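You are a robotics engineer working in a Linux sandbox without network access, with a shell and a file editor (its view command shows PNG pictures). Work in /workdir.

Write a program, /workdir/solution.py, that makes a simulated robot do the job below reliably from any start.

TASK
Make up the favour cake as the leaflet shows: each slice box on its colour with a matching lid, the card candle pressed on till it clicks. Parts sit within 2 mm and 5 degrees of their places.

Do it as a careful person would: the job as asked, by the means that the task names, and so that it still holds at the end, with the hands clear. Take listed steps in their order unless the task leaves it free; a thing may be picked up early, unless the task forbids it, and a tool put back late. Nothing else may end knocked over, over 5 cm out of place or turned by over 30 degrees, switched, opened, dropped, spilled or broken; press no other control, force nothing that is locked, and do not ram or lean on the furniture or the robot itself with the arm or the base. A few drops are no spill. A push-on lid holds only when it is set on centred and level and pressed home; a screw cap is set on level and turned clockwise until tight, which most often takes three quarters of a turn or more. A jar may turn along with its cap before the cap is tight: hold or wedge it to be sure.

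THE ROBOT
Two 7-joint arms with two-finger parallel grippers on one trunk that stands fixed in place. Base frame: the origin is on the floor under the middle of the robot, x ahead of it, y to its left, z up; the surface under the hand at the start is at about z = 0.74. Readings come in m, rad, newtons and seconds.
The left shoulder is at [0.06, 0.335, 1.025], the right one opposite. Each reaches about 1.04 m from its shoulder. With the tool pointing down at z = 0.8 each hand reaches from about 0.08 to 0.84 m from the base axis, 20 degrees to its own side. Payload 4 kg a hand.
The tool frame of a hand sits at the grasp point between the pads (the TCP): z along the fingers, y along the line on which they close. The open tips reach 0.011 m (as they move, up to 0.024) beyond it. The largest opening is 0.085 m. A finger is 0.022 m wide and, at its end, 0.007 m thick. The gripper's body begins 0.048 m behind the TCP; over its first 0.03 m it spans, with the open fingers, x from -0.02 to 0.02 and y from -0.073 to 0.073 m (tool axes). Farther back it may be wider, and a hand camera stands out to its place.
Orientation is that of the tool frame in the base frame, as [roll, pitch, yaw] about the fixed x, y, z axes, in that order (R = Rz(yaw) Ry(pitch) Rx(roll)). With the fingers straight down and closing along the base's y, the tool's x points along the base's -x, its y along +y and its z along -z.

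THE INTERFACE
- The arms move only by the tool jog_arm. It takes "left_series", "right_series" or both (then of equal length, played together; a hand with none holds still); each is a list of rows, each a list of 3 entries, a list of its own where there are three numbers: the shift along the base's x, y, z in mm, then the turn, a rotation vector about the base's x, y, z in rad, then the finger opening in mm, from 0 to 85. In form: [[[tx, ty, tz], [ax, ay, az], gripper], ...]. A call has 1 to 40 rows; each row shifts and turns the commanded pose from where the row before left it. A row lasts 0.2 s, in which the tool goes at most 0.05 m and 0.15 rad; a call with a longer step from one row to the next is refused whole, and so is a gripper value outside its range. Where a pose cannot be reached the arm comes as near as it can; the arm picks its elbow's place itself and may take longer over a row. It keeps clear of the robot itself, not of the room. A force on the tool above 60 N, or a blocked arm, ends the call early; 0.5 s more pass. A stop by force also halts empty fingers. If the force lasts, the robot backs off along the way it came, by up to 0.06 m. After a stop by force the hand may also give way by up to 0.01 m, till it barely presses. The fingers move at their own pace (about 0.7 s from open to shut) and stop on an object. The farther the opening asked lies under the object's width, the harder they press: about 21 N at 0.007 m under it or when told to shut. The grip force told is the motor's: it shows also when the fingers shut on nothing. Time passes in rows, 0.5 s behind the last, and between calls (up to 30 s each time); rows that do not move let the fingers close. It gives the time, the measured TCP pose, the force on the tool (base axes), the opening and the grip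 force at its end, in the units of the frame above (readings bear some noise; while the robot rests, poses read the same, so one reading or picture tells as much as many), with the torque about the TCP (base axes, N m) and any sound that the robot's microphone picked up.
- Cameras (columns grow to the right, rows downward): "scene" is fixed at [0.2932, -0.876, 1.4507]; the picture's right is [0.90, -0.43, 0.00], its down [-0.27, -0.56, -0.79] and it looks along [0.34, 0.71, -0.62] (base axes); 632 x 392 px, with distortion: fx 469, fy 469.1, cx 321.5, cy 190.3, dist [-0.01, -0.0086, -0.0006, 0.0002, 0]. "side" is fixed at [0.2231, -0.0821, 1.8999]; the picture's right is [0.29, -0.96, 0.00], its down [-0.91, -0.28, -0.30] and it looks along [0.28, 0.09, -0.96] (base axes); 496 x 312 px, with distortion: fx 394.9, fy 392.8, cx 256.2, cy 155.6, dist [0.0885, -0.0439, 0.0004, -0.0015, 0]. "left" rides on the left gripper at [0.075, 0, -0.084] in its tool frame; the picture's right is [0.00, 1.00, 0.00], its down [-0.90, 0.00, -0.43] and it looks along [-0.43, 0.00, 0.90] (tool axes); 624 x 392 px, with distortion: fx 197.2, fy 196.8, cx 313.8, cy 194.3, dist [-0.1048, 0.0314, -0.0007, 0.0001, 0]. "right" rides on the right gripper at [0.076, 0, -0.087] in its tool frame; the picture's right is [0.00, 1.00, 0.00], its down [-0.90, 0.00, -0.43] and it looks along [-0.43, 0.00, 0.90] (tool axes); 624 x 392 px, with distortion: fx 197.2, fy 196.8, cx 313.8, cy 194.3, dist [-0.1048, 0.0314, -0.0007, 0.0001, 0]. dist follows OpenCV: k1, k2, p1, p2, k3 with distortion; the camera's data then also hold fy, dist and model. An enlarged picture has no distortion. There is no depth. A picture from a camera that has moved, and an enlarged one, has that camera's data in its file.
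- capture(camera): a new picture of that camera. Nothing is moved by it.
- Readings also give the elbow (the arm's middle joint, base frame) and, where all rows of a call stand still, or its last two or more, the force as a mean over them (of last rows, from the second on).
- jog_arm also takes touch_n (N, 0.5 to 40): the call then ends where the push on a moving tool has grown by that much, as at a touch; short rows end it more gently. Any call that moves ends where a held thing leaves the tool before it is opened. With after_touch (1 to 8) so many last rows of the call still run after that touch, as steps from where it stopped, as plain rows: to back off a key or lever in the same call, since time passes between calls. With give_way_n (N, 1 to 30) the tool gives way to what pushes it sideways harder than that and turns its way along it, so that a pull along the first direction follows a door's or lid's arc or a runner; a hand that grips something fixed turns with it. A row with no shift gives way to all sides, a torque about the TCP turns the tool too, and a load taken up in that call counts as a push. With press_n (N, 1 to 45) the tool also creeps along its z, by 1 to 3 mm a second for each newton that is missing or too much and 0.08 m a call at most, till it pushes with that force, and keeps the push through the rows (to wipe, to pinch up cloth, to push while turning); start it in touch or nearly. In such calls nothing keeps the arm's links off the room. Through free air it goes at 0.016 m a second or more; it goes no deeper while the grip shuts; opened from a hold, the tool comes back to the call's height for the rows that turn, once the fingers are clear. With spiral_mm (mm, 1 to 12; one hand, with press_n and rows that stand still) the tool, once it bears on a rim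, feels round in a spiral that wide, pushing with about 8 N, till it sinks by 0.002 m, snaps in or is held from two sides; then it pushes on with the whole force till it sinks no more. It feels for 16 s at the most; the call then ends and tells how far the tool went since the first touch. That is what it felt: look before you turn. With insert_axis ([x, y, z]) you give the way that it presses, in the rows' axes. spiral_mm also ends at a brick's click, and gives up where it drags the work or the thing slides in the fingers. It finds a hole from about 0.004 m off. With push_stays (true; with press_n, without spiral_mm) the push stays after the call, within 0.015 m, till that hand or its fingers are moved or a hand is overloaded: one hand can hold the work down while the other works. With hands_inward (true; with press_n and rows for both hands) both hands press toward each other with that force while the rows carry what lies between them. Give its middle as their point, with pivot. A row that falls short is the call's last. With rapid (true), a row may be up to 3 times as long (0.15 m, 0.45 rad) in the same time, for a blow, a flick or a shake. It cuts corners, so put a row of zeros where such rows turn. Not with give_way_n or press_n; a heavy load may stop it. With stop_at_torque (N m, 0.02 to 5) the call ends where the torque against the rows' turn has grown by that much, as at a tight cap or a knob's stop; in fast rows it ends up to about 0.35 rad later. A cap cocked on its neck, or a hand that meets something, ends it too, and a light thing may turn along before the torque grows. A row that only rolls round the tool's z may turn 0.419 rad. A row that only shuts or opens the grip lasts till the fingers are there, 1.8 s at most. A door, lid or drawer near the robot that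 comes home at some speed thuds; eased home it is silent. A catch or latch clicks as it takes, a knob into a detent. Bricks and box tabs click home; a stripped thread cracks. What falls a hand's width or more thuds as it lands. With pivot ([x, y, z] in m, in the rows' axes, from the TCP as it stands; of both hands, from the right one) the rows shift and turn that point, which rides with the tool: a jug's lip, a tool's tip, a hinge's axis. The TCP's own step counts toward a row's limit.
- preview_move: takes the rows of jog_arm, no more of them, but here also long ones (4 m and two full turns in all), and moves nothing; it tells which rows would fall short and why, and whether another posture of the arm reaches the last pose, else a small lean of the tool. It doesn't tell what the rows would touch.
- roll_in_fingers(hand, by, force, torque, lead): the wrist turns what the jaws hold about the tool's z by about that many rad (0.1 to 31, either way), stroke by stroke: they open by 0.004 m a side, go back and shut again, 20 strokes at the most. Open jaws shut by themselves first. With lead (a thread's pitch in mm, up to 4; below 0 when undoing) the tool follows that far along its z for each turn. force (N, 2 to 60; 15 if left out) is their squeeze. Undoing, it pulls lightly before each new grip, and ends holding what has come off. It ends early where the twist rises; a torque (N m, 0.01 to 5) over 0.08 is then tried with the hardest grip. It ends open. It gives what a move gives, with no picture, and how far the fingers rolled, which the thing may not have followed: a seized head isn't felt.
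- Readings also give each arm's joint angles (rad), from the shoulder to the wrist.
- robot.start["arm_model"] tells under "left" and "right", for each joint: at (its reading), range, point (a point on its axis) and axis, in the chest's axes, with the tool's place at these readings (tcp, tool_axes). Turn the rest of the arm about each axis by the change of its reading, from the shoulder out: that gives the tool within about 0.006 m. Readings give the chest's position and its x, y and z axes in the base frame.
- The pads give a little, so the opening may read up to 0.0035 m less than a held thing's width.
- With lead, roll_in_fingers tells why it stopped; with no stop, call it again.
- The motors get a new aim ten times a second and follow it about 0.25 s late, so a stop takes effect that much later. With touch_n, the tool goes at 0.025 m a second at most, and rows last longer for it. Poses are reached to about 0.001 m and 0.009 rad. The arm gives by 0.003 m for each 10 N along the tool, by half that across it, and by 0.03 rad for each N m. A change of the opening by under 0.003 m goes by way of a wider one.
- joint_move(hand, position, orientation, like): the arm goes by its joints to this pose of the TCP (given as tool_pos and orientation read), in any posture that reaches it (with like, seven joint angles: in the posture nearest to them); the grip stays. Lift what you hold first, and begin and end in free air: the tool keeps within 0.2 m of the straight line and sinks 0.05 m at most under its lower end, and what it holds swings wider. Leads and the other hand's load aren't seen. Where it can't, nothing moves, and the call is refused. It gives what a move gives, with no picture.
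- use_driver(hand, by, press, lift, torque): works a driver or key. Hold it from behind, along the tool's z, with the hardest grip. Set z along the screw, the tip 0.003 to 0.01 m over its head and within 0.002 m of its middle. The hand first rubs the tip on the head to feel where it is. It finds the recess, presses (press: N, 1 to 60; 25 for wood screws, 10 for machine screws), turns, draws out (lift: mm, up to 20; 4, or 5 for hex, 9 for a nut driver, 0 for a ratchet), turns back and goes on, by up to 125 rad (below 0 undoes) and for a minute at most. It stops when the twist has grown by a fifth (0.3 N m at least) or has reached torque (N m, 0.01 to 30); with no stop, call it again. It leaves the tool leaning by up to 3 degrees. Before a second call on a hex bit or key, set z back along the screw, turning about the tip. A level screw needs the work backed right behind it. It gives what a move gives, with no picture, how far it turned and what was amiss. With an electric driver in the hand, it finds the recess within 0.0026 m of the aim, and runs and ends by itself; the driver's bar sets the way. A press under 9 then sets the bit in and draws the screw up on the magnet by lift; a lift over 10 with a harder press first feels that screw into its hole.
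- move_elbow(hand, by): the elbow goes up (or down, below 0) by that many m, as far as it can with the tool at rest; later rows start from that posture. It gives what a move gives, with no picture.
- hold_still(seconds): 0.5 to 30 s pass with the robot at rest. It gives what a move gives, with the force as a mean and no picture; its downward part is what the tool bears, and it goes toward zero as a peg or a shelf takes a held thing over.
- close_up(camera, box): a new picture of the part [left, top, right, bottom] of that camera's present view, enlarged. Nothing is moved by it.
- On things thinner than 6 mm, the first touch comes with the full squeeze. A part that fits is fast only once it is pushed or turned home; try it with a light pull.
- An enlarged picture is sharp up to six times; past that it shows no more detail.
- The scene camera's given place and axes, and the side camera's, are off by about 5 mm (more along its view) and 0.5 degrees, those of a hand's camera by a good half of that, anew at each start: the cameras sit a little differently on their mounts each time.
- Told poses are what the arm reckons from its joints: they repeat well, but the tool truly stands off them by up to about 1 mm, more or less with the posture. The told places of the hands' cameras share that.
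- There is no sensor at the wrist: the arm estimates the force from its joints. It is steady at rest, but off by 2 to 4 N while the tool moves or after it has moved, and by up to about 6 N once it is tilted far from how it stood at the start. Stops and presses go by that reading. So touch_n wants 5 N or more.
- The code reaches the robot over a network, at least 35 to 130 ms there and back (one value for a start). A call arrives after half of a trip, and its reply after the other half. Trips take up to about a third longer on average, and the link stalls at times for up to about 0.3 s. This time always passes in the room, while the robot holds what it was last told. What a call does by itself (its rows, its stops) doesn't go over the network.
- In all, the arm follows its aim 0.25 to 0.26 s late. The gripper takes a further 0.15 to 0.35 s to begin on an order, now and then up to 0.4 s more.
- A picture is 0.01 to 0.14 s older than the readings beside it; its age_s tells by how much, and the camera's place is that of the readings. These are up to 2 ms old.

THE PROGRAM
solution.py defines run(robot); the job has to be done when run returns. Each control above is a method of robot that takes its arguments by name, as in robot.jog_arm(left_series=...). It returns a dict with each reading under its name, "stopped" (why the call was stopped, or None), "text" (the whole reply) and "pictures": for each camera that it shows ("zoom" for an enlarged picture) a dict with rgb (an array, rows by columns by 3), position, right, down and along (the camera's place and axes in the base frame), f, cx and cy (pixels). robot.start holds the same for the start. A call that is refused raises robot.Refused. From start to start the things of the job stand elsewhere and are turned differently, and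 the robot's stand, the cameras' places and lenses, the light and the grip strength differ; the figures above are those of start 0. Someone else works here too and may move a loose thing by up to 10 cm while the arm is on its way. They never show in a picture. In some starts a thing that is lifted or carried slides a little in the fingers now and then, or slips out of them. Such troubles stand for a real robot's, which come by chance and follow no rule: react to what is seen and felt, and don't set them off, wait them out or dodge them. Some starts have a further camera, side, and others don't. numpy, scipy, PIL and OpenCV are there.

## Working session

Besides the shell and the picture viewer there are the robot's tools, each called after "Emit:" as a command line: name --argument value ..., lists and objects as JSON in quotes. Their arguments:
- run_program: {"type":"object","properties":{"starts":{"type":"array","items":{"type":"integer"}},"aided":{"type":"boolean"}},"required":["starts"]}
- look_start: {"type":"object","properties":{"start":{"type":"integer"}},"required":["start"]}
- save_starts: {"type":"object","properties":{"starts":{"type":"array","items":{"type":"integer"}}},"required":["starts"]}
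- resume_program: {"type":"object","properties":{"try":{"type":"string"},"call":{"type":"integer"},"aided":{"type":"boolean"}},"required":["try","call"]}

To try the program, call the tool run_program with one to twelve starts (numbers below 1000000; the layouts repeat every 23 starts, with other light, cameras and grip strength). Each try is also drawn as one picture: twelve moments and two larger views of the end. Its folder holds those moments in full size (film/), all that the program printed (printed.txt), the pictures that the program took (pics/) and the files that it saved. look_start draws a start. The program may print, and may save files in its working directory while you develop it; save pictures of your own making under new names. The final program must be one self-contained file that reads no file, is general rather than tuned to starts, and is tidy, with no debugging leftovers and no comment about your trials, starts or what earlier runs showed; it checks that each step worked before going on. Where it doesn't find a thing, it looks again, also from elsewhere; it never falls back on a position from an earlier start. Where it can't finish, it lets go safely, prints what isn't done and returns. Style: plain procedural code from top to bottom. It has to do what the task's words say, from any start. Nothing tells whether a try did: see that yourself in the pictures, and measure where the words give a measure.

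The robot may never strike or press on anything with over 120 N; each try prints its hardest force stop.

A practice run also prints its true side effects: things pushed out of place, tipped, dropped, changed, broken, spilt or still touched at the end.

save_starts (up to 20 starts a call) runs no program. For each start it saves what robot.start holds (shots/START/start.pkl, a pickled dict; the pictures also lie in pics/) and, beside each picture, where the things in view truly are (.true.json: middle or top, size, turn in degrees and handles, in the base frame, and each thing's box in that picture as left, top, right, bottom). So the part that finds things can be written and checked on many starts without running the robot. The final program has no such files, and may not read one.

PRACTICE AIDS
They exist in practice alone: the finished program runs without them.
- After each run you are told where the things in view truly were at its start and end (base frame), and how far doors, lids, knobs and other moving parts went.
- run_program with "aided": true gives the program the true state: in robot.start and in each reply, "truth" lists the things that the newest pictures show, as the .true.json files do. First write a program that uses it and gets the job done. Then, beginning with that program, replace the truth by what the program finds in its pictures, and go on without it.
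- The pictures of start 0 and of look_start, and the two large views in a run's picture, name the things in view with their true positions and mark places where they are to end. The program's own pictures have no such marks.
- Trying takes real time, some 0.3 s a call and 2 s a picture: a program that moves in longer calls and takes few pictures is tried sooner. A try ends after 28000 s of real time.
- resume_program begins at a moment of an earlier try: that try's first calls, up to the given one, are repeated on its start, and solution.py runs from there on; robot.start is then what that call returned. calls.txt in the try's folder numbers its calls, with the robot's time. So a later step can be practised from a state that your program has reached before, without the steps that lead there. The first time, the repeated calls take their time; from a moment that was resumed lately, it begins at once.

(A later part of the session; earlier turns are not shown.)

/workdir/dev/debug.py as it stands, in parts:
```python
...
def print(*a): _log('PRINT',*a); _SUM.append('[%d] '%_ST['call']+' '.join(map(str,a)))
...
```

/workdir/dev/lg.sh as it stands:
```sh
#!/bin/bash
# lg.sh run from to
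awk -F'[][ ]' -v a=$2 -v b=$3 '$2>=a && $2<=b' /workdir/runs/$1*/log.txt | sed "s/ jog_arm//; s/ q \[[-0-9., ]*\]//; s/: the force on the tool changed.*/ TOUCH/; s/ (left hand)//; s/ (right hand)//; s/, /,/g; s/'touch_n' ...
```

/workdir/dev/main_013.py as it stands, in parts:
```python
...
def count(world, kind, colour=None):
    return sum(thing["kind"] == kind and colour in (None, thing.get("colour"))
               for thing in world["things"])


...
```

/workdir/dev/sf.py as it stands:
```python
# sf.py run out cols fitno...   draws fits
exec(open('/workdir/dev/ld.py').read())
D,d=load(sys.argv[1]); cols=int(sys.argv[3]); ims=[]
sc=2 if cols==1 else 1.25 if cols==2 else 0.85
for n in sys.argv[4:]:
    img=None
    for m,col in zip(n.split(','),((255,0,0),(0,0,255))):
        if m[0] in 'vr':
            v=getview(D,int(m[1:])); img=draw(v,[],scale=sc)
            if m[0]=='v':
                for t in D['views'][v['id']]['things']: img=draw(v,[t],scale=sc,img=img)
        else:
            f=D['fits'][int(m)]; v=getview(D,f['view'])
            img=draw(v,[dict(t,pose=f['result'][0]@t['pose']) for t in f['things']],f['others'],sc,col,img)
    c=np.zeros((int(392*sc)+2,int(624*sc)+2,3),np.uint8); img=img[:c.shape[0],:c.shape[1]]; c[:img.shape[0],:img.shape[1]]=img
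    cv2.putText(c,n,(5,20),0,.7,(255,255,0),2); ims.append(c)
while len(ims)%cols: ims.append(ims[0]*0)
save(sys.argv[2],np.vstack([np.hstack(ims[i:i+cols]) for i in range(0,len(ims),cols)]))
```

Emit:
run_program --starts '[9,10,11,12,14,15,16,17,18,19,21,22]' --aided true

```text
start 9: the program ran to its end; ended at 549 s after 302 calls; force stops 0; side effects: none; picture: runs/014_start9/film.png
truly, at the start (base frame, m): cake board middle [0.615, 0.08, 0.754], turned -90.0 degrees; pink slice box middle [0.656, 0.399, 0.762], turned 107.0 degrees; pink slice lid middle [0.897, -0.232, 0.754], turned 167.0 degrees; yellow slice box middle [0.68, 0.288, 0.762], turned -76.0 degrees; yellow slice lid middle [0.338, -0.121, 0.754], turned -105.0 degrees; teal slice box middle [0.543, 0.363, 0.762], turned -144.0 degrees; teal slice lid middle [0.679, -0.085, 0.754], turned -4.0 degrees; pink slice box middle [0.336, 0.222, 0.762], turned -159.0 degrees; pink slice lid middle [0.51, -0.116, 0.754], turned -70.0 degrees; yellow slice box middle [0.563, 0.517, 0.762], turned -26.0 degrees; yellow slice lid middle [0.408, 0.062, 0.754], turned 145.0 degrees; teal slice box middle [0.862, 0.374, 0.762], turned 79.0 degrees; teal slice lid middle [0.559, -0.256, 0.754], turned -60.0 degrees; card candle middle [0.753, 0.176, 0.8], turned -94.0 degrees; peg block middle [0.753, 0.176, 0.75], turned -94.0 degrees; leaflet middle [0.893, 0.098, 0.873], turned -90.0 degrees
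truly, at the end (base frame, m): cake board middle [0.615, 0.08, 0.754], turned -90.0 degrees; pink slice box middle [0.661, 0.081, 0.768], turned -90.0 degrees; pink slice lid middle [0.571, 0.08, 0.798], turned 90.0 degrees; yellow slice box middle [0.638, 0.119, 0.768], turned -30.0 degrees; yellow slice lid middle [0.639, 0.119, 0.798], turned -30.0 degrees; teal slice box middle [0.638, 0.042, 0.768], turned -150.0 degrees; teal slice lid middle [0.594, 0.119, 0.798], turned 30.0 degrees; pink slice box middle [0.571, 0.08, 0.768], turned 90.0 degrees; pink slice lid middle [0.661, 0.081, 0.798], turned -90.0 degrees; yellow slice box middle [0.594, 0.04, 0.768], turned 150.0 degrees; yellow slice lid middle [0.594, 0.04, 0.798], turned 150.0 degrees; teal slice box middle [0.594, 0.118, 0.768], turned 30.0 degrees; teal slice lid middle [0.638, 0.042, 0.798], turned -150.0 degrees; card candle middle [0.615, 0.08, 0.809], turned -94.0 degrees; long divider middle [0.567, 0.815, 0.766], turned -90.0 degrees; long divider middle [0.603, 0.815, 0.766], turned -90.0 degrees
[302] the cake is made up
real 629 s cpu 62 s, 97 pictures

start 10: the program ran to its end; ended at 527 s after 281 calls; force stops 0; side effects: none; picture: runs/014_start10/film.png
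truly, at the start (base frame, m): cake board middle [0.615, 0.03, 0.754], turned -90.0 degrees; pink slice box middle [0.335, 0.304, 0.762], turned -33.0 degrees; pink slice lid middle [0.453, -0.355, 0.754], turned -87.0 degrees; yellow slice box middle [0.728, 0.259, 0.762], turned -64.0 degrees; yellow slice lid middle [0.621, -0.202, 0.754], turned 148.0 degrees; teal slice box middle [0.503, 0.355, 0.762], turned -72.0 degrees; teal slice lid middle [0.482, -0.211, 0.754], turned -49.0 degrees; pink slice box middle [0.566, 0.187, 0.762], turned -172.0 degrees; pink slice lid middle [0.729, -0.256, 0.754], turned -1.0 degrees; yellow slice box middle [0.44, 0.049, 0.762], turned -60.0 degrees; yellow slice lid middle [0.739, -0.148, 0.754], turned 27.0 degrees; teal slice box middle [0.797, 0.401, 0.762], turned 156.0 degrees; teal slice lid middle [0.726, -0.342, 0.754], turned 90.0 degrees; card candle middle [0.752, 0.072, 0.8], turned -89.0 degrees; peg block middle [0.752, 0.072, 0.75], turned -89.0 degrees
truly, at the end (base frame, m): cake board middle [0.615, 0.03, 0.754], turned -90.0 degrees; pink slice box middle [0.571, 0.03, 0.768], turned 90.0 degrees; pink slice lid middle [0.661, 0.029, 0.798], turned -90.0 degrees; yellow slice box middle [0.592, -0.009, 0.768], turned 150.0 degrees; yellow slice lid middle [0.638, 0.069, 0.798], turned -31.0 degrees; teal slice box middle [0.638, -0.009, 0.768], turned -150.0 degrees; teal slice lid middle [0.594, 0.069, 0.798], turned 30.0 degrees; pink slice box middle [0.661, 0.029, 0.768], turned -90.0 degrees; pink slice lid middle [0.571, 0.03, 0.798], turned 90.0 degrees; yellow slice box middle [0.638, 0.069, 0.768], turned -30.0 degrees; yellow slice lid middle [0.593, -0.009, 0.798], turned 150.0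 degrees; teal slice box middle [0.594, 0.069, 0.768], turned 30.0 degrees; teal slice lid middle [0.638, -0.009, 0.798], turned -150.0 degrees; card candle middle [0.615, 0.03, 0.809], turned -90.0 degrees; brass button middle [0.503, 0.74, 0.746], turned -90.0 degrees; long divider middle [0.567, 0.765, 0.766], turned -90.0 degrees
[113] setback: the yellow box is no longer where it was
[281] the cake is made up
real 616 s cpu 71 s, 94 pictures

start 11: the program ran to its end; ended at 491 s after 264 calls; force stops 0; side effects: none; picture: runs/014_start11/film.png
truly, at the start (base frame, m): cake board middle [0.655, -0.068, 0.754], turned -89.0 degrees; pink slice box middle [0.476, -0.039, 0.762], turned 63.0 degrees; pink slice lid middle [0.727, -0.466, 0.754], turned -161.0 degrees; yellow slice box middle [0.625, 0.264, 0.762], turned -116.0 degrees; yellow slice lid middle [0.45, -0.235, 0.754], turned -36.0 degrees; teal slice box middle [0.407, 0.151, 0.762], turned -104.0 degrees; teal slice lid middle [0.618, -0.359, 0.754], turned -161.0 degrees; pink slice box middle [0.669, 0.146, 0.762], turned 79.0 degrees; pink slice lid middle [0.856, -0.399, 0.754], turned -31.0 degrees; yellow slice box middle [0.527, 0.143, 0.762], turned -158.0 degrees; yellow slice lid middle [0.741, -0.275, 0.754], turned -35.0 degrees; teal slice box middle [0.762, 0.308, 0.762], turned 75.0 degrees; teal slice lid middle [0.479, -0.349, 0.754], turned -76.0 degrees; card candle middle [0.792, 0.102, 0.8], turned -119.0 degrees; peg block middle [0.792, 0.102, 0.75], turned -119.0 degrees
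truly, at the end (base frame, m): cake board middle [0.655, -0.068, 0.754], turned -89.0 degrees; pink slice box middle [0.7, -0.067, 0.768], turned -89.0 degrees; pink slice lid middle [0.701, -0.067, 0.798], turned -89.0 degrees; yellow slice box middle [0.633, -0.107, 0.768], turned 151.0 degrees; yellow slice lid middle [0.677, -0.029, 0.798], turned -29.0 degrees; teal slice box middle [0.678, -0.107, 0.768], turned -149.0 degrees; teal slice lid middle [0.678, -0.107, 0.798], turned -149.0 degrees; pink slice box middle [0.61, -0.069, 0.768], turned 91.0 degrees; pink slice lid middle [0.61, -0.069, 0.798], turned 91.0 degrees; yellow slice box middle [0.677, -0.029, 0.768], turned -29.0 degrees; yellow slice lid middle [0.634, -0.108, 0.798], turned 151.0 degrees; teal slice box middle [0.632, -0.03, 0.768], turned 31.0 degrees; teal slice lid middle [0.632, -0.03, 0.798], turned 31.0 degrees; card candle middle [0.655, -0.068, 0.809], turned -118.0 degrees; brass button middle [0.553, 0.64, 0.746], turned -90.0 degrees; long divider middle [0.617, 0.665, 0.766], turned -90.0 degrees
[264] the cake is made up
real 563 s cpu 55 s, 84 pictures

start 12: the program ran to its end; ended at 503 s after 267 calls; force stops 0; side effects: none; picture: runs/014_start12/film.png
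truly, at the start (base frame, m): cake board middle [0.665, 0.03, 0.754], turned -90.0 degrees; pink slice box middle [0.497, -0.036, 0.762], turned -166.0 degrees; pink slice lid middle [0.76, -0.369, 0.754], turned 149.0 degrees; yellow slice box middle [0.761, 0.205, 0.762], turned 67.0 degrees; yellow slice lid middle [0.482, -0.195, 0.754], turned -88.0 degrees; teal slice box middle [0.625, 0.421, 0.762], turned -3.0 degrees; teal slice lid middle [0.642, -0.131, 0.754], turned 102.0 degrees; pink slice box middle [0.509, 0.207, 0.762], turned -140.0 degrees; pink slice lid middle [0.506, -0.33, 0.754], turned -86.0 degrees; yellow slice box middle [0.493, 0.379, 0.762], turned 115.0 degrees; yellow slice lid middle [0.778, -0.199, 0.754], turned -43.0 degrees; teal slice box middle [0.762, 0.344, 0.762], turned -27.0 degrees; teal slice lid middle [0.635, -0.242, 0.754], turned 119.0 degrees; card candle middle [0.825, 0.022, 0.8], turned -83.0 degrees
truly, at the end (base frame, m): cake board middle [0.665, 0.029, 0.754], turned -90.0 degrees; pink slice box middle [0.71, 0.029, 0.768], turned -90.0 degrees; pink slice lid middle [0.711, 0.029, 0.798], turned -90.0 degrees; yellow slice box middle [0.688, 0.069, 0.768], turned -30.0 degrees; yellow slice lid middle [0.688, 0.069, 0.798], turned -30.0 degrees; teal slice box middle [0.688, -0.01, 0.768], turned -150.0 degrees; teal slice lid middle [0.643, 0.068, 0.798], turned 29.0 degrees; pink slice box middle [0.62, 0.03, 0.768], turned 90.0 degrees; pink slice lid middle [0.62, 0.03, 0.798], turned 90.0 degrees; yellow slice box middle [0.643, -0.009, 0.768], turned 151.0 degrees; yellow slice lid middle [0.643, -0.009, 0.798], turned 151.0 degrees; teal slice box middle [0.642, 0.068, 0.768], turned 30.0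 degrees; teal slice lid middle [0.688, -0.01, 0.798], turned -150.0 degrees; card candle middle [0.665, 0.029, 0.809], turned -38.0 degrees; brass button middle [0.553, 0.74, 0.746], turned -90.0 degrees; long divider middle [0.617, 0.765, 0.766], turned -90.0 degrees
[267] the cake is made up
real 581 s cpu 58 s, 87 pictures

start 14: the program ran to its end; ended at 478 s after 273 calls; force stops 0; side effects: none; picture: runs/014_start14/film.png
truly, at the start (base frame, m): cake board middle [0.615, -0.07, 0.754], turned -90.0 degrees; pink slice box middle [0.493, 0.145, 0.762], turned -146.0 degrees; pink slice lid middle [0.668, -0.411, 0.754], turned -2.0 degrees; yellow slice box middle [0.729, 0.256, 0.762], turned 149.0 degrees; yellow slice lid middle [0.495, -0.268, 0.754], turned -122.0 degrees; teal slice box middle [0.692, 0.102, 0.762], turned -145.0 degrees; teal slice lid middle [0.63, -0.283, 0.754], turned 87.0 degrees; pink slice box middle [0.447, 0.02, 0.762], turned 86.0 degrees; pink slice lid middle [0.447, -0.455, 0.754], turned -93.0 degrees; yellow slice box middle [0.503, 0.347, 0.762], turned 106.0 degrees; yellow slice lid middle [0.72, -0.26, 0.754], turned -95.0 degrees; teal slice box middle [0.628, 0.346, 0.762], turned 99.0 degrees; teal slice lid middle [0.796, -0.391, 0.754], turned 67.0 degrees; card candle middle [0.753, -0.045, 0.8], turned -87.0 degrees; peg block middle [0.753, -0.045, 0.75], turned -87.0 degrees
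truly, at the end (base frame, m): cake board middle [0.615, -0.07, 0.754], turned -90.0 degrees; pink slice box middle [0.66, -0.07, 0.768], turned -90.0 degrees; pink slice lid middle [0.57, -0.071, 0.798], turned 91.0 degrees; yellow slice box middle [0.593, -0.109, 0.768], turned 151.0 degrees; yellow slice lid middle [0.593, -0.109, 0.798], turned 151.0 degrees; teal slice box middle [0.638, -0.109, 0.768], turned -149.0 degrees; teal slice lid middle [0.638, -0.109, 0.798], turned -149.0 degrees; pink slice box middle [0.57, -0.071, 0.768], turned 91.0 degrees; pink slice lid middle [0.661, -0.07, 0.798], turned -90.0 degrees; yellow slice box middle [0.637, -0.031, 0.768], turned -29.0 degrees; yellow slice lid middle [0.638, -0.031, 0.798], turned -29.0 degrees; teal slice box middle [0.591, -0.032, 0.768], turned 30.0 degrees; teal slice lid middle [0.591, -0.032, 0.798], turned 30.0 degrees; card candle middle [0.615, -0.07, 0.809], turned -87.0 degrees; brass button middle [0.503, 0.64, 0.746], turned -90.0 degrees; long divider middle [0.567, 0.665, 0.766], turned -90.0 degrees
[273] the cake is made up
real 569 s cpu 65 s, 92 pictures

start 15: the program ran to its end; ended at 603 s after 320 calls; force stops 0; side effects: none; picture: runs/014_start15/film.png
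truly, at the start (base frame, m): cake board middle [0.649, -0.074, 0.754], turned -91.0 degrees; pink slice box middle [0.44, -0.008, 0.762], turned -94.0 degrees; pink slice lid middle [0.76, -0.397, 0.754], turned -88.0 degrees; yellow slice box middle [0.694, 0.216, 0.762], turned -24.0 degrees; yellow slice lid middle [0.522, -0.295, 0.754], turned -12.0 degrees; teal slice box middle [0.93, 0.294, 0.762], turned 167.0 degrees; teal slice lid middle [0.928, -0.322, 0.754], turned 167.0 degrees; pink slice box middle [0.784, 0.33, 0.762], turned 90.0 degrees; pink slice lid middle [0.627, -0.523, 0.754], turned -150.0 degrees; yellow slice box middle [0.53, 0.117, 0.762], turned -17.0 degrees; yellow slice lid middle [0.654, -0.267, 0.754], turned 128.0 degrees; teal slice box middle [0.464, 0.299, 0.762], turned 28.0 degrees; teal slice lid middle [0.621, -0.398, 0.754], turned 85.0 degrees; card candle middle [0.809, -0.01, 0.8], turned -112.0 degrees
truly, at the end (base frame, m): cake board middle [0.65, -0.074, 0.754], turned -91.0 degrees; pink slice box middle [0.696, -0.075, 0.768], turned -91.0 degrees; pink slice lid middle [0.605, -0.074, 0.798], turned 89.0 degrees; yellow slice box middle [0.627, -0.112, 0.768], turned 149.0 degrees; yellow slice lid middle [0.627, -0.112, 0.798], turned 149.0 degrees; teal slice box middle [0.629, -0.035, 0.768], turned 29.0 degrees; teal slice lid middle [0.629, -0.035, 0.798], turned 29.0 degrees; pink slice box middle [0.605, -0.074, 0.768], turned 89.0 degrees; pink slice lid middle [0.696, -0.075, 0.798], turned -91.0 degrees; yellow slice box middle [0.674, -0.035, 0.768], turned -31.0 degrees; yellow slice lid middle [0.674, -0.035, 0.798], turned -31.0 degrees; teal slice box middle [0.672, -0.114, 0.768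], turned -151.0 degrees; teal slice lid middle [0.672, -0.114, 0.798], turned -151.0 degrees; card candle middle [0.65, -0.074, 0.809], turned -69.0 degrees; long divider middle [0.617, 0.665, 0.766], turned -90.0 degrees; long divider middle [0.653, 0.665, 0.766], turned -90.0 degrees
[246] setback: the pink lid slipped out of the fingers
[320] the cake is made up
real 718 s cpu 85 s, 101 pictures

start 16: the program ran to its end; ended at 534 s after 276 calls; force stops 0; side effects: none; picture: runs/014_start16/film.png
truly, at the start (base frame, m): cake board middle [0.665, 0.03, 0.754], turned -90.0 degrees; pink slice box middle [0.458, 0.123, 0.762], turned 14.0 degrees; pink slice lid middle [0.768, -0.281, 0.754], turned -104.0 degrees; yellow slice box middle [0.708, 0.281, 0.762], turned -80.0 degrees; yellow slice lid middle [0.469, 0.026, 0.754], turned 90.0 degrees; teal slice box middle [0.885, 0.379, 0.762], turned -148.0 degrees; teal slice lid middle [0.676, -0.298, 0.754], turned 85.0 degrees; pink slice box middle [0.752, 0.412, 0.762], turned -54.0 degrees; pink slice lid middle [0.726, -0.163, 0.754], turned -58.0 degrees; yellow slice box middle [0.607, 0.375, 0.762], turned 56.0 degrees; yellow slice lid middle [0.928, -0.283, 0.754], turned 92.0 degrees; teal slice box middle [0.42, 0.34, 0.762], turned -69.0 degrees; teal slice lid middle [0.58, -0.184, 0.754], turned -92.0 degrees; card candle middle [0.672, 0.182, 0.8], turned -84.0 degrees; peg block middle [0.672, 0.182, 0.75], turned -84.0 degrees
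truly, at the end (base frame, m): cake board middle [0.665, 0.03, 0.754], turned -90.0 degrees; pink slice box middle [0.621, 0.03, 0.768], turned 90.0 degrees; pink slice lid middle [0.711, 0.029, 0.798], turned -90.0 degrees; yellow slice box middle [0.688, 0.068, 0.768], turned -30.0 degrees; yellow slice lid middle [0.688, 0.068, 0.798], turned -30.0 degrees; teal slice box middle [0.643, 0.069, 0.768], turned 30.0 degrees; teal slice lid middle [0.689, -0.009, 0.798], turned -150.0 degrees; pink slice box middle [0.711, 0.03, 0.768], turned -90.0 degrees; pink slice lid middle [0.621, 0.029, 0.798], turned 90.0 degrees; yellow slice box middle [0.643, -0.009, 0.768], turned 150.0 degrees; yellow slice lid middle [0.643, -0.01, 0.798], turned 150.0 degrees; teal slice box middle [0.689, -0.009, 0.768], turned -150.0 degrees; teal slice lid middle [0.642, 0.069, 0.798], turned 30.0 degrees; card candle middle [0.665, 0.03, 0.809], turned -84.0 degrees; brass button middle [0.553, 0.74, 0.746], turned -90.0 degrees; long divider middle [0.617, 0.765, 0.766], turned -90.0 degrees
[276] the cake is made up
real 611 s cpu 59 s, 85 pictures

start 17: the program ran to its end; ended at 508 s after 266 calls; force stops 0; side effects: none; picture: runs/014_start17/film.png
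truly, at the start (base frame, m): cake board middle [0.635, -0.035, 0.754], turned -77.0 degrees; pink slice box middle [0.579, 0.224, 0.762], turned -103.0 degrees; pink slice lid middle [0.947, -0.325, 0.754], turned 176.0 degrees; yellow slice box middle [0.753, 0.411, 0.762], turned 149.0 degrees; yellow slice lid middle [0.754, -0.347, 0.754], turned -76.0 degrees; teal slice box middle [0.749, 0.302, 0.762], turned 145.0 degrees; teal slice lid middle [0.623, -0.225, 0.754], turned 20.0 degrees; pink slice box middle [0.736, 0.168, 0.762], turned -28.0 degrees; pink slice lid middle [0.481, -0.257, 0.754], turned -128.0 degrees; yellow slice box middle [0.633, 0.4, 0.762], turned -69.0 degrees; yellow slice lid middle [0.839, -0.2, 0.754], turned -109.0 degrees; teal slice box middle [0.951, 0.345, 0.762], turned 141.0 degrees; teal slice lid middle [0.643, -0.45, 0.754], turned 17.0 degrees; card candle middle [0.833, 0.043, 0.8], turned -57.0 degrees
truly, at the end (base frame, m): cake board middle [0.635, -0.035, 0.754], turned -77.0 degrees; pink slice box middle [0.679, -0.026, 0.768], turned -78.0 degrees; pink slice lid middle [0.591, -0.046, 0.798], turned 103.0 degrees; yellow slice box middle [0.622, -0.078, 0.768], turned 163.0 degrees; yellow slice lid middle [0.65, 0.007, 0.798], turned -17.0 degrees; teal slice box middle [0.666, -0.069, 0.768], turned -138.0 degrees; teal slice lid middle [0.666, -0.069, 0.798], turned -138.0 degrees; pink slice box middle [0.591, -0.046, 0.768], turned 103.0 degrees; pink slice lid middle [0.68, -0.026, 0.798], turned -78.0 degrees; yellow slice box middle [0.649, 0.007, 0.768], turned -17.0 degrees; yellow slice lid middle [0.622, -0.079, 0.798], turned 163.0 degrees; teal slice box middle [0.605, -0.003, 0.768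], turned 42.0 degrees; teal slice lid middle [0.606, -0.003, 0.798], turned 42.0 degrees; card candle middle [0.635, -0.035, 0.809], turned -45.0 degrees; brass button middle [0.603, 0.69, 0.746], turned -90.0 degrees; long divider middle [0.667, 0.715, 0.766], turned -90.0 degrees
[266] the cake is made up
real 587 s cpu 58 s, 85 pictures

start 18: the program ran to its end; ended at 519 s after 285 calls; force stops 0; side effects: none; picture: runs/014_start18/film.png
truly, at the start (base frame, m): cake board middle [0.615, 0.08, 0.754], turned -90.0 degrees; pink slice box middle [0.739, 0.511, 0.762], turned -175.0 degrees; pink slice lid middle [0.872, -0.225, 0.754], turned 128.0 degrees; yellow slice box middle [0.678, 0.241, 0.762], turned -82.0 degrees; yellow slice lid middle [0.411, 0.042, 0.754], turned -153.0 degrees; teal slice box middle [0.646, 0.414, 0.762], turned -88.0 degrees; teal slice lid middle [0.427, -0.125, 0.754], turned 20.0 degrees; pink slice box middle [0.363, 0.183, 0.762], turned 31.0 degrees; pink slice lid middle [0.382, -0.255, 0.754], turned 77.0 degrees; yellow slice box middle [0.454, 0.426, 0.762], turned 80.0 degrees; yellow slice lid middle [0.576, -0.097, 0.754], turned -39.0 degrees; teal slice box middle [0.74, 0.359, 0.762], turned -168.0 degrees; teal slice lid middle [0.753, -0.18, 0.754], turned 15.0 degrees; card candle middle [0.759, 0.067, 0.8], turned -73.0 degrees; peg block middle [0.759, 0.067, 0.75], turned -73.0 degrees
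truly, at the end (base frame, m): cake board middle [0.615, 0.08, 0.754], turned -90.0 degrees; pink slice box middle [0.571, 0.08, 0.768], turned 90.0 degrees; pink slice lid middle [0.571, 0.08, 0.798], turned 89.0 degrees; yellow slice box middle [0.638, 0.119, 0.768], turned -30.0 degrees; yellow slice lid middle [0.593, 0.042, 0.798], turned 151.0 degrees; teal slice box middle [0.638, 0.041, 0.768], turned -151.0 degrees; teal slice lid middle [0.638, 0.041, 0.798], turned -151.0 degrees; pink slice box middle [0.66, 0.08, 0.768], turned -90.0 degrees; pink slice lid middle [0.661, 0.08, 0.798], turned -90.0 degrees; yellow slice box middle [0.593, 0.042, 0.768], turned 150.0 degrees; yellow slice lid middle [0.639, 0.119, 0.798], turned -30.0 degrees; teal slice box middle [0.594, 0.119, 0.768], turned 30.0 degrees; teal slice lid middle [0.594, 0.119, 0.798], turned 30.0 degrees; card candle middle [0.615, 0.08, 0.809], turned -73.0 degrees; brass button middle [0.503, 0.79, 0.746], turned -90.0 degrees; long divider middle [0.567, 0.815, 0.766], turned -90.0 degrees
[285] the cake is made up
real 609 s cpu 60 s, 97 pictures

start 19: the program ran to its end; ended at 487 s after 269 calls; force stops 0; side effects: none; picture: runs/014_start19/film.png
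truly, at the start (base frame, m): cake board middle [0.603, -0.063, 0.754], turned 97.0 degrees; pink slice box middle [0.454, 0.155, 0.762], turned -82.0 degrees; pink slice lid middle [0.659, -0.367, 0.754], turned 15.0 degrees; yellow slice box middle [0.785, 0.083, 0.762], turned 99.0 degrees; yellow slice lid middle [0.778, -0.221, 0.754], turned 114.0 degrees; teal slice box middle [0.693, 0.255, 0.762], turned 109.0 degrees; teal slice lid middle [0.65, -0.278, 0.754], turned -1.0 degrees; pink slice box middle [0.676, 0.126, 0.762], turned 92.0 degrees; pink slice lid middle [0.522, -0.317, 0.754], turned -44.0 degrees; yellow slice box middle [0.587, 0.251, 0.762], turned 143.0 degrees; yellow slice lid middle [0.772, -0.351, 0.754], turned -36.0 degrees; teal slice box middle [0.837, 0.265, 0.762], turned 160.0 degrees; teal slice lid middle [0.698, -0.509, 0.754], turned 116.0 degrees; card candle middle [0.823, -0.077, 0.8], turned -73.0 degrees
truly, at the end (base frame, m): cake board middle [0.603, -0.063, 0.754], turned 97.0 degrees; pink slice box middle [0.648, -0.058, 0.768], turned -83.0 degrees; pink slice lid middle [0.559, -0.068, 0.798], turned 96.0 degrees; yellow slice box middle [0.586, -0.104, 0.768], turned 157.0 degrees; yellow slice lid middle [0.587, -0.104, 0.798], turned 156.0 degrees; teal slice box middle [0.63, -0.1, 0.768], turned -143.0 degrees; teal slice lid middle [0.63, -0.099, 0.798], turned -143.0 degrees; pink slice box middle [0.559, -0.068, 0.768], turned 96.0 degrees; pink slice lid middle [0.648, -0.057, 0.798], turned -83.0 degrees; yellow slice box middle [0.622, -0.022, 0.768], turned -24.0 degrees; yellow slice lid middle [0.622, -0.022, 0.798], turned -24.0 degrees; teal slice box middle [0.576, -0.027, 0.768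], turned 37.0 degrees; teal slice lid middle [0.577, -0.027, 0.798], turned 37.0 degrees; card candle middle [0.603, -0.063, 0.809], turned -36.0 degrees; brass button middle [0.553, 0.64, 0.746], turned -90.0 degrees; long divider middle [0.617, 0.665, 0.766], turned -90.0 degrees
[269] the cake is made up
real 563 s cpu 54 s, 83 pictures

start 21: the program ran to its end; ended at 527 s after 270 calls; force stops 0; side effects: none; picture: runs/014_start21/film.png
truly, at the start (base frame, m): cake board middle [0.615, 0.03, 0.754], turned -90.0 degrees; pink slice box middle [0.406, 0.122, 0.762], turned 76.0 degrees; pink slice lid middle [0.391, -0.246, 0.754], turned -171.0 degrees; yellow slice box middle [0.73, 0.268, 0.762], turned 12.0 degrees; yellow slice lid middle [0.718, -0.189, 0.754], turned -95.0 degrees; teal slice box middle [0.571, 0.4, 0.762], turned 26.0 degrees; teal slice lid middle [0.788, -0.305, 0.754], turned 41.0 degrees; pink slice box middle [0.549, 0.209, 0.762], turned -41.0 degrees; pink slice lid middle [0.573, -0.129, 0.754], turned 171.0 degrees; yellow slice box middle [0.32, 0.242, 0.762], turned -8.0 degrees; yellow slice lid middle [0.397, 0.01, 0.754], turned -129.0 degrees; teal slice box middle [0.817, 0.369, 0.762], turned 116.0 degrees; teal slice lid middle [0.52, -0.4, 0.754], turned 137.0 degrees; card candle middle [0.761, 0.116, 0.8], turned -96.0 degrees; peg block middle [0.761, 0.116, 0.75], turned -96.0 degrees; leaflet middle [0.907, 0.076, 0.873], turned -90.0 degrees
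truly, at the end (base frame, m): cake board middle [0.615, 0.03, 0.754], turned -90.0 degrees; pink slice box middle [0.66, 0.03, 0.768], turned -90.0 degrees; pink slice lid middle [0.571, 0.03, 0.798], turned 90.0 degrees; yellow slice box middle [0.637, 0.069, 0.768], turned -30.0 degrees; yellow slice lid middle [0.637, 0.069, 0.798], turned -30.0 degrees; teal slice box middle [0.638, -0.009, 0.768], turned -149.0 degrees; teal slice lid middle [0.594, 0.069, 0.798], turned 30.0 degrees; pink slice box middle [0.57, 0.03, 0.768], turned 90.0 degrees; pink slice lid middle [0.661, 0.03, 0.798], turned -90.0 degrees; yellow slice box middle [0.593, -0.008, 0.768], turned 150.0 degrees; yellow slice lid middle [0.593, -0.008, 0.798], turned 150.0 degrees; teal slice box middle [0.593, 0.069, 0.768], turned 30.0 degrees; teal slice lid middle [0.638, -0.009, 0.798], turned -149.0 degrees; card candle middle [0.615, 0.03, 0.809], turned -95.0 degrees; long divider middle [0.567, 0.765, 0.766], turned -90.0 degrees; long divider middle [0.603, 0.765, 0.766], turned -90.0 degrees
[270] the cake is made up
real 588 s cpu 58 s, 84 pictures

start 22: the program ran to its end; ended at 499 s after 275 calls; force stops 0; side effects: none; picture: runs/014_start22/film.png
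truly, at the start (base frame, m): cake board middle [0.684, -0.071, 0.754], turned -89.0 degrees; pink slice box middle [0.479, 0.045, 0.762], turned -91.0 degrees; pink slice lid middle [0.679, -0.48, 0.754], turned 177.0 degrees; yellow slice box middle [0.558, 0.316, 0.762], turned 105.0 degrees; yellow slice lid middle [0.584, -0.33, 0.754], turned -87.0 degrees; teal slice box middle [0.734, 0.344, 0.762], turned -15.0 degrees; teal slice lid middle [0.68, -0.259, 0.754], turned -4.0 degrees; pink slice box middle [0.72, 0.116, 0.762], turned -82.0 degrees; pink slice lid middle [0.733, -0.373, 0.754], turned -61.0 degrees; yellow slice box middle [0.584, 0.092, 0.762], turned -95.0 degrees; yellow slice lid middle [0.844, -0.264, 0.754], turned 72.0 degrees; teal slice box middle [0.897, 0.223, 0.762], turned -43.0 degrees; teal slice lid middle [0.568, -0.477, 0.754], turned -100.0 degrees; card candle middle [0.847, -0.072, 0.8], turned -85.0 degrees
truly, at the end (base frame, m): cake board middle [0.684, -0.07, 0.754], turned -90.0 degrees; pink slice box middle [0.73, -0.07, 0.768], turned -89.0 degrees; pink slice lid middle [0.64, -0.072, 0.798], turned 91.0 degrees; yellow slice box middle [0.662, -0.11, 0.768], turned 151.0 degrees; yellow slice lid middle [0.707, -0.031, 0.798], turned -30.0 degrees; teal slice box middle [0.708, -0.109, 0.768], turned -150.0 degrees; teal slice lid middle [0.662, -0.032, 0.798], turned 30.0 degrees; pink slice box middle [0.64, -0.071, 0.768], turned 90.0 degrees; pink slice lid middle [0.73, -0.07, 0.798], turned -89.0 degrees; yellow slice box middle [0.707, -0.031, 0.768], turned -29.0 degrees; yellow slice lid middle [0.663, -0.11, 0.798], turned 151.0 degrees; teal slice box middle [0.662, -0.032, 0.768], turned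 30.0 degrees; teal slice lid middle [0.708, -0.109, 0.798], turned -150.0 degrees; card candle middle [0.684, -0.07, 0.809], turned -54.0 degrees; brass button middle [0.603, 0.64, 0.746], turned -90.0 degrees; long divider middle [0.667, 0.665, 0.766], turned -90.0 degrees
[247] setback: the candle is no longer where it was
[275] the cake is made up
real 573 s cpu 63 s, 90 pictures
```

```bash
cd /workdir && cp dev/main.py dev/main_014.py && cat > dev/st.py <<'EOF'
import glob,re,sys,pickle,numpy as np
for d in sorted(glob.glob('/workdir/runs/'+sys.argv[1])):
    L=open(d+'/log.txt').read()
    downs=[(m[1][0],float(m[2].split()[-1])) for m in re.finditer(r'DOWN (\w+) tool-goal \[(.*?)\]',L)]
    seated=[(m[1],eval(m[3])) for m in re.finditer(r"SEATED (\w+) (\(.*?\)) (\(.*\))",L)]
    e=np.array([[np.hypot(*s[0][:2]),abs(s[0][2]),np.abs(s[1][:2]).max()] for _,s in seated] or [[0,0,0]]).max(0)
    F=max(np.linalg.norm(eval(m[1])) for m in re.finditer(r' F (\[.*?\])',L))
    print(d.split('/')[-1],'downs',len(downs),[x for x in downs if x[1]>2.5],'seen err',e.round(1),'regrips',len(re.findall(r'PICK',L))-13,'maxF %.0f'%F,'sounds',re.findall(r"heard: ([a-z ]+)",L),'reach',L.count('out of reach'),re.findall(r'PRINT (.*)',L)[-1][:40])
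EOF
python3 dev/st.py '014*'; dev/lg.sh 014_start15 244 256; dev/lg.sh 014_start22 246 262
```

```text
014_start10 downs 13 [] seen err [0.9 0.9 0.5] regrips 1 maxF 5 sounds ['snap'] reach 0 the cake is made up
014_start11 downs 13 [] seen err [0.7 0.7 0.3] regrips 0 maxF 6 sounds ['snap'] reach 0 the cake is made up
014_start12 downs 13 [] seen err [0.9 0.8 0.7] regrips 0 maxF 6 sounds ['snap'] reach 0 the cake is made up
014_start14 downs 13 [] seen err [1.  0.5 0.6] regrips 0 maxF 5 sounds ['snap'] reach 0 the cake is made up
014_start15 downs 14 [('l', 5.0)] seen err [0.8 0.6 0.3] regrips 3 maxF 6 sounds ['snap'] reach 0 the cake is made up
014_start16 downs 13 [] seen err [0.7 0.6 0.5] regrips 0 maxF 7 sounds ['snap'] reach 2 the cake is made up
014_start17 downs 13 [] seen err [0.7 0.6 0.4] regrips 0 maxF 6 sounds ['snap'] reach 0 the cake is made up
014_start18 downs 13 [] seen err [0.8 0.6 0.5] regrips 0 maxF 6 sounds ['snap'] reach 0 the cake is made up
014_start19 downs 14 [('b', 8.0)] seen err [0.9 0.6 0.4] regrips 0 maxF 8 sounds ['snap'] reach 0 the cake is made up
014_start21 downs 13 [] seen err [0.9 0.8 0.5] regrips 0 maxF 6 sounds ['snap'] reach 0 the cake is made up
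014_start22 downs 13 [] seen err [0.7 0.5 0.4] regrips 1 maxF 6 sounds ['snap'] reach 0 the cake is made up
014_start9 downs 14 [('l', 4.7)] seen err [0.7 0.9 0.4] regrips 1 maxF 6 sounds ['snap'] reach 0 the cake is made up
[244 446s]   . right 5  [766.5,-395.7,798.8] F [1.4,-0.4,-0.3] w 0.0137 23.7 
[245 450s]   . right 31  [671.0,-286.8,844.5] F [0.9,0.1,-0.7] w 0.0 19.5 !! ['stopped in row 16: the held thing left the tool; the commanded pose is now the measured one']
[246 451s]   . right 3  [670.1,-288.5,884.7] F [2.1,-0.3,-0.5] w 0.0 20.1 
[246 451s] PRINT setback: the pink lid slipped out of the fingers
[246 451s] FILL ('lid',3)
[247 453s]   . right 6  [595.0,-321.7,948.3] F [1.5,0.2,-0.7] w 0.0853 0.1 
[248 453s]   likeliest 18 pink lid
[248 453s]   fit#95 lid 1 ([709.7,-339.9,739.1],[-0.9,-0.2,42.7]) share 1.00 moved 0.0
[249 453s]   likeliest 18 pink lid
[249 453s]   fit#96 lid 1 ([709.1,-340.0,740.1],[-0.1,0.4,42.6]) share 0.92 moved 0.0
[249 453s]   likeliest 6 pink lid
[249 453s]   fit#97 lid 1 ([709.2,-340.1,739.7],[-0.3,0.2,42.6]) share 0.93 moved 0.0
[249 453s] FALLEN view 248 missing [] lid ([709.2,-340.1,739.7],[-0.3,0.2,42.6])
[249 453s] PLAN pink lid ([709.2,-340.1,739.7],[-0.3,0.2,42.6]) 0.24 right lean 4 to None
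[249 453s] PICK pink lid right ([709.2,-340.1,739.7],[-0.3,0.2,42.6])
[250 466s]   . right 9  [710.9,-333.4,827.7] F [1.2,-0.3,0.9] w 0.032 0.0 
[251 466s]   likeliest 3 pink lid
[251 466s]   fit#98 lid 1 ([707.8,-339.6,741.1],[-0.1,0.2,42.7]) share 0.90 moved 0.0
[252 468s]   . right 2  [709.0,-332.6,824.1] F [1.0,-0.4,0.6] w 0.032 0.1 
[253 470s]   . right 11 {t8} [712.2,-335.0,778.8] F [0.8,-0.2,0.8] w 0.032 0.1 
[254 472s]   . right 1  [712.3,-335.1,779.1] F [0.5,-0.1,0.2] w 0.0137 24.2 
[255 473s]   . right 5  [712.3,-335.6,799.2] F [0.7,0.6,-0.6] w 0.0137 23.8 
[256 480s]   . right 30  [543.9,-127.1,847.1] F [0.7,-0.2,0.9] w 0.0137 24.1 
[246 449s]   . right 8  [826.0,-78.4,865.7] F [-3.3,0.1,-2.2] w 0.0403 0.1 
[247 449s]   likeliest 1 None
[247 449s] PRINT setback: the candle is no longer where it was
[247 449s] FILL ('candle',None)
[248 451s]   . right 6  [750.3,-102.0,931.2] F [-1.8,1.5,-1.0] w 0.0853 0.1 
[249 451s]   fit#100 board 13 ([683.2,-70.7,740.9],[-0.1,0.1,0.5]) share 0.83 moved 1.7
[250 451s]   likeliest 6 None
[250 451s] FALLEN view 250 missing [('candle',None)] box ([660.4,-31.8,746.8],[0.1,0.0,120.3])
[252 451s]   likeliest 6 candle
[252 451s]   fit#101 candle 1 ([847.9,-72.4,750.6],[-0.0,-0.1,130.8]) share 0.96 moved 0.0
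[253 451s]   likeliest 6 candle
[253 451s]   fit#102 candle 1 ([847.9,-72.6,834.7],[-178.6,1.4,-114.1]) share 0.85 moved 0.0
[253 451s]   likeliest 2 candle
[253 451s]   fit#103 candle 1 ([847.8,-72.5,750.3],[0.0,-0.1,130.8]) share 0.89 moved 0.0
[253 451s] FALLEN view 252 missing [('candle',None)] box ([660.4,-31.8,746.8],[0.1,0.0,120.3])
[253 451s]   likeliest 0 None
[253 451s]   likeliest 0 None
[253 451s]   likeliest 0 None
[254 462s]   . right 17  [817.8,-158.6,939.0] F [-1.3,0.2,-1.4] w 0.0853 0.0 
[255 462s]   fit#104 board 13 ([681.5,-70.1,740.7],[-0.0,0.2,0.5]) share 0.84 moved 1.8
[256 462s]   likeliest 6 None
[256 462s] FALLEN view 256 missing [('candle',None)] box ([658.7,-31.2,746.8],[0.2,-0.1,120.3])
[258 462s]   likeliest 6 None
[258 462s] FALLEN view 258 missing [('candle',None)] box ([658.7,-31.2,746.8],[0.2,-0.1,120.3])
[258 462s]   likeliest 2 candle
[258 462s]   fit#105 candle 1 ([846.1,-71.9,748.2],[-0.1,0.1,-0.0]) share 0.94 moved 0.0
[258 462s] PLAN candle ([846.1,-71.9,748.2],[-0.1,0.1,-0.0]) 1.34 right lean 24 to None
[258 462s] PICK candle right ([846.1,-71.9,748.2],[-0.1,0.1,-0.0])
[259 472s]   . right 16  [822.2,-81.5,874.5] F [-3.9,0.6,-1.1] w 0.04 0.0 
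[260 472s]   likeliest 1 candle
[260 472s]   fit#106 candle 1 ([847.7,-71.9,750.8],[0.7,-0.4,-0.0]) share 0.91 moved 0.0
[261 473s]   . right 2  [825.2,-82.6,872.4] F [-1.4,2.0,-1.0] w 0.04 0.0 
[262 476s]   . right 11 {t8} [844.3,-73.7,826.8] F [-0.6,1.5,-2.1] w 0.04 0.0 
```

```bash
cd /workdir && python3 dev/sf.py 014_start22 a.png 3 v247 r250 103 2>&1 | tail -3; grep "THING\|LEAFLET" runs/014_start22/log.txt | head -9; dev/lg.sh 014_start22 243 246; grep -n "out of reach" runs/014_start16/log.txt | cut -c1-500;  grep -n -B9 "DOWN box tool-goal.* 8\. *\]" runs/014_start19/log.txt | cut -c1-170; grep -h -B9 "DOWN lid tool-goal.* \(5\. *\|4\.7\)\]" runs/014_start{9,15}/log.txt | cut -c1-150
```

```text
[8 21s] LEAFLET ([914.0, -64.5, 740.0], [0.0, 0.0, -0.9])
[48 89s] THING board None ([683.5, -70.6, 740.0], [0.0, 0.0, 0.5])
[48 89s] THING leaflet None ([914.0, -64.5, 740.0], [0.0, 0.0, -0.9])
[48 89s] THING lid teal ([679.7, -259.9, 739.4], [-0.0, 0.0, 85.7])
[48 89s] THING lid yellow ([583.0, -331.1, 739.4], [-0.0, 0.1, 3.0])
[48 89s] THING lid pink ([733.4, -375.5, 739.1], [0.1, 0.1, 28.5])
[48 89s] THING lid yellow ([846.6, -265.2, 739.4], [-0.0, -0.0, 161.6])
[48 89s] THING candle None ([853.0, -67.9, 741.1], [-0.5, 0.5, -0.0])
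[48 89s] THING box pink ([478.0, 48.0, 739.8], [0.0, -0.1, -1.0])
[243 445s]   . right 1  [658.5,-26.2,820.9] F [-3.0,-0.1,-1.0] w 0.0255 0.0 
[244 446s]   . right 4  [658.7,-27.2,861.9] F [-3.4,1.8,-1.3] w 0.0255 0.0 
[245 446s]   fit#98 board 12 ([684.6,-71.5,741.5],[0.0,-0.0,0.3]) share 0.83 moved 0.4
[245 446s]   fit#99 lid 1 ([662.0,-32.4,785.3],[-0.0,0.2,120.0]) share 0.96 moved 0.5
[245 446s] SEATED True ('lid',2) ([0.1,-0.3,-0.2],[0.0,0.2,-0.1])
[245 446s] FILL ('candle',None)
[245 446s] PLAN candle ([853.0,-67.9,741.1],[-0.5,0.5,-0.0]) 1.46 right lean 28 to None
[245 446s] PICK candle right ([853.0,-67.9,741.1],[-0.5,0.5,-0.0])
[246 449s]   . right 8  [826.0,-78.4,865.7] F [-3.3,0.1,-2.2] w 0.0403 0.1 
220:[125 243s]   . jog_arm left 40  [831.9, 293.1, 929.9] F [0.0, -0.6, 0.3] w 0.0024 18.5 q [0.019, 0.113, 1.627, 1.738] !! ['left hand out of reach, approached as far as the arm can: row 14 (row 14: joint 4 at its end (1 is at the shoulder); short by 0.006 m and 0.07 rad)']
221:[126 248s]   . jog_arm left 28  [685.5, 145.7, 917.8] F [-0.6, -1.3, -1.0] w 0.0024 18.6 q [0.019, -0.808, 2.028, -0.22] !! ['left hand out of reach, approached as far as the arm can: row 16 (row 16: joint 4, 6 at its end (1 is at the shoulder); short by 0.008 m and 0.07 rad)']
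151-[89 169s]   fit#38 box 1 ([620.8, -22.0, 805.2], [0.1, -0.2, 67.2]) share 0.92 moved 1.4
152-[89 169s] INHAND change ([-0.0, -0.1, 1.4], [-0.0, -0.1, 0.2])
153-[90 171s]   . jog_arm left 4  [602.1, -16.3, 847.0] F [0.1, 0.5, -1.0] w 0.0024 17.5 q [0.932, 0.267, 1.248, 0.75] 
154-[91 174s]   . jog_arm left 9 {'touch_n': 8} [601.9, -16.7, 807.0] F [-0.1, -0.4, 0.3] w 0.0024 17.5 q [0.972, 0.276, 1.166, 0.742] 
155-[92 174s]   fit#39 board 3 ([603.1, -63.4, 741.0], [0.1, -0.1, 6.6]) share 0.88 moved 0.6
156-[92 174s]   fit#40 box 1 ([622.0, -22.5, 764.6], [0.0, -0.2, 66.6]) share 0.89 moved 0.3
157-[92 174s] INHAND change ([-0.2, -0.1, 0.2], [-0.0, -0.0, 0.0])
158-[93 175s]   . jog_arm left 2  [602.1, -16.7, 805.3] F [0.1, 0.4, 2.0] w 0.0024 17.7 q [0.974, 0.278, 1.162, 0.742] 
159-[94 177s]   . jog_arm left 14 {'touch_n': 6} [601.8, -16.3, 797.5] F [0.2, 2.1, -0.1] w 0.0024 17.4 q [0.986, 0.279, 1.141, 0.74] !! ["stopped in row 8 (left hand): t
160:[94 177s] DOWN box tool-goal [ 0.7 -0.6  8. ] [0.2, 2.1, -0.1]
[249 455s]   . jog_arm left 21  [568.5, 197.8, 846.9] F [-0.2, 0.7, 0.7] w 0.0137 32.3 q [1.674, -0.258, 0.73, -0.183] 
[250 455s]   fit#95 board 11 ([616.5, 78.9, 741.8], [-0.1, -0.2, 0.0]) share 0.80 moved 1.9
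[250 455s]   fit#96 lid 1 ([573.4, 191.7, 809.3], [-0.2, 0.3, 119.5]) share 0.86 moved 1.3
[250 455s] INHAND change ([0.1, 0.5, 1.1], [-0.2, 0.1, -0.4])
[251 457s]   . jog_arm left 6  [589.0, 123.5, 847.0] F [-1.8, 1.7, 0.6] w 0.0137 33.4 q [1.499, -0.276, 0.834, -0.319] 
[252 458s]   . jog_arm left 4 {'touch_n': 8} [589.0, 124.2, 834.8] F [0.2, 0.9, 1.1] w 0.0137 32.8 q [1.511, -0.283, 0.805, -0.314] 
[253 458s]   fit#97 board 11 ([616.0, 79.1, 741.6], [-0.1, -0.2, 0.0]) share 0.81 moved 0.6
[254 460s]   . jog_arm left 2  [589.0, 123.9, 831.7] F [-1.3, 2.1, 0.6] w 0.0137 32.3 q [1.513, -0.284, 0.798, -0.312] 
[255 462s]   . jog_arm left 9 {'touch_n': 6} [589.1, 123.6, 827.9] F [-1.0, 1.7, 1.5] w 0.0137 33.0 q [1.517, -0.288, 0.789, -0.311] !! ["stopped in r
[255 462s] DOWN lid tool-goal [ 1.  -0.6  4.7] [-1.0, 1.7, 1.5]
--
[286 548s]   . jog_arm right 23  [552.3, -8.0, 846.7] F [1.8, 0.0, 1.2] w 0.0137 23.9 q [1.23, -0.012, 1.075, -0.19] 
[287 548s]   fit#108 board 12 ([650.4, -74.0, 741.6], [0.0, -0.1, -0.9]) share 0.82 moved 1.0
[287 548s]   fit#109 lid 1 ([555.8, -14.2, 809.9], [-0.2, 0.2, 119.3]) share 0.84 moved 0.7
[287 548s] INHAND change ([-0.0, -0.1, 0.7], [-0.4, 0.1, -0.0])
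[288 551s]   . jog_arm right 6  [625.3, -28.3, 846.5] F [0.7, 0.3, -0.2] w 0.0137 23.7 q [0.956, -0.014, 1.222, -0.103] 
[289 552s]   . jog_arm right 4 {'touch_n': 8} [625.5, -28.4, 834.7] F [1.2, 0.8, 0.5] w 0.013 23.8 q [0.97, -0.014, 1.196, -0.101] 
[290 552s]   fit#110 board 12 ([649.9, -74.1, 741.9], [0.0, -0.0, -1.1]) share 0.79 moved 0.6
[291 554s]   . jog_arm right 2  [625.4, -28.4, 831.5] F [1.5, 0.9, 0.5] w 0.013 23.7 q [0.963, -0.021, 1.199, -0.105] 
[292 555s]   . jog_arm right 9 {'touch_n': 6} [625.5, -28.0, 827.7] F [0.7, -0.1, 2.1] w 0.013 23.9 q [0.969, -0.021, 1.19, -0.106] !! ["stopped in ro
[292 555s] DOWN lid tool-goal [0.1 0.1 5. ] [0.7, -0.1, 2.1]
```

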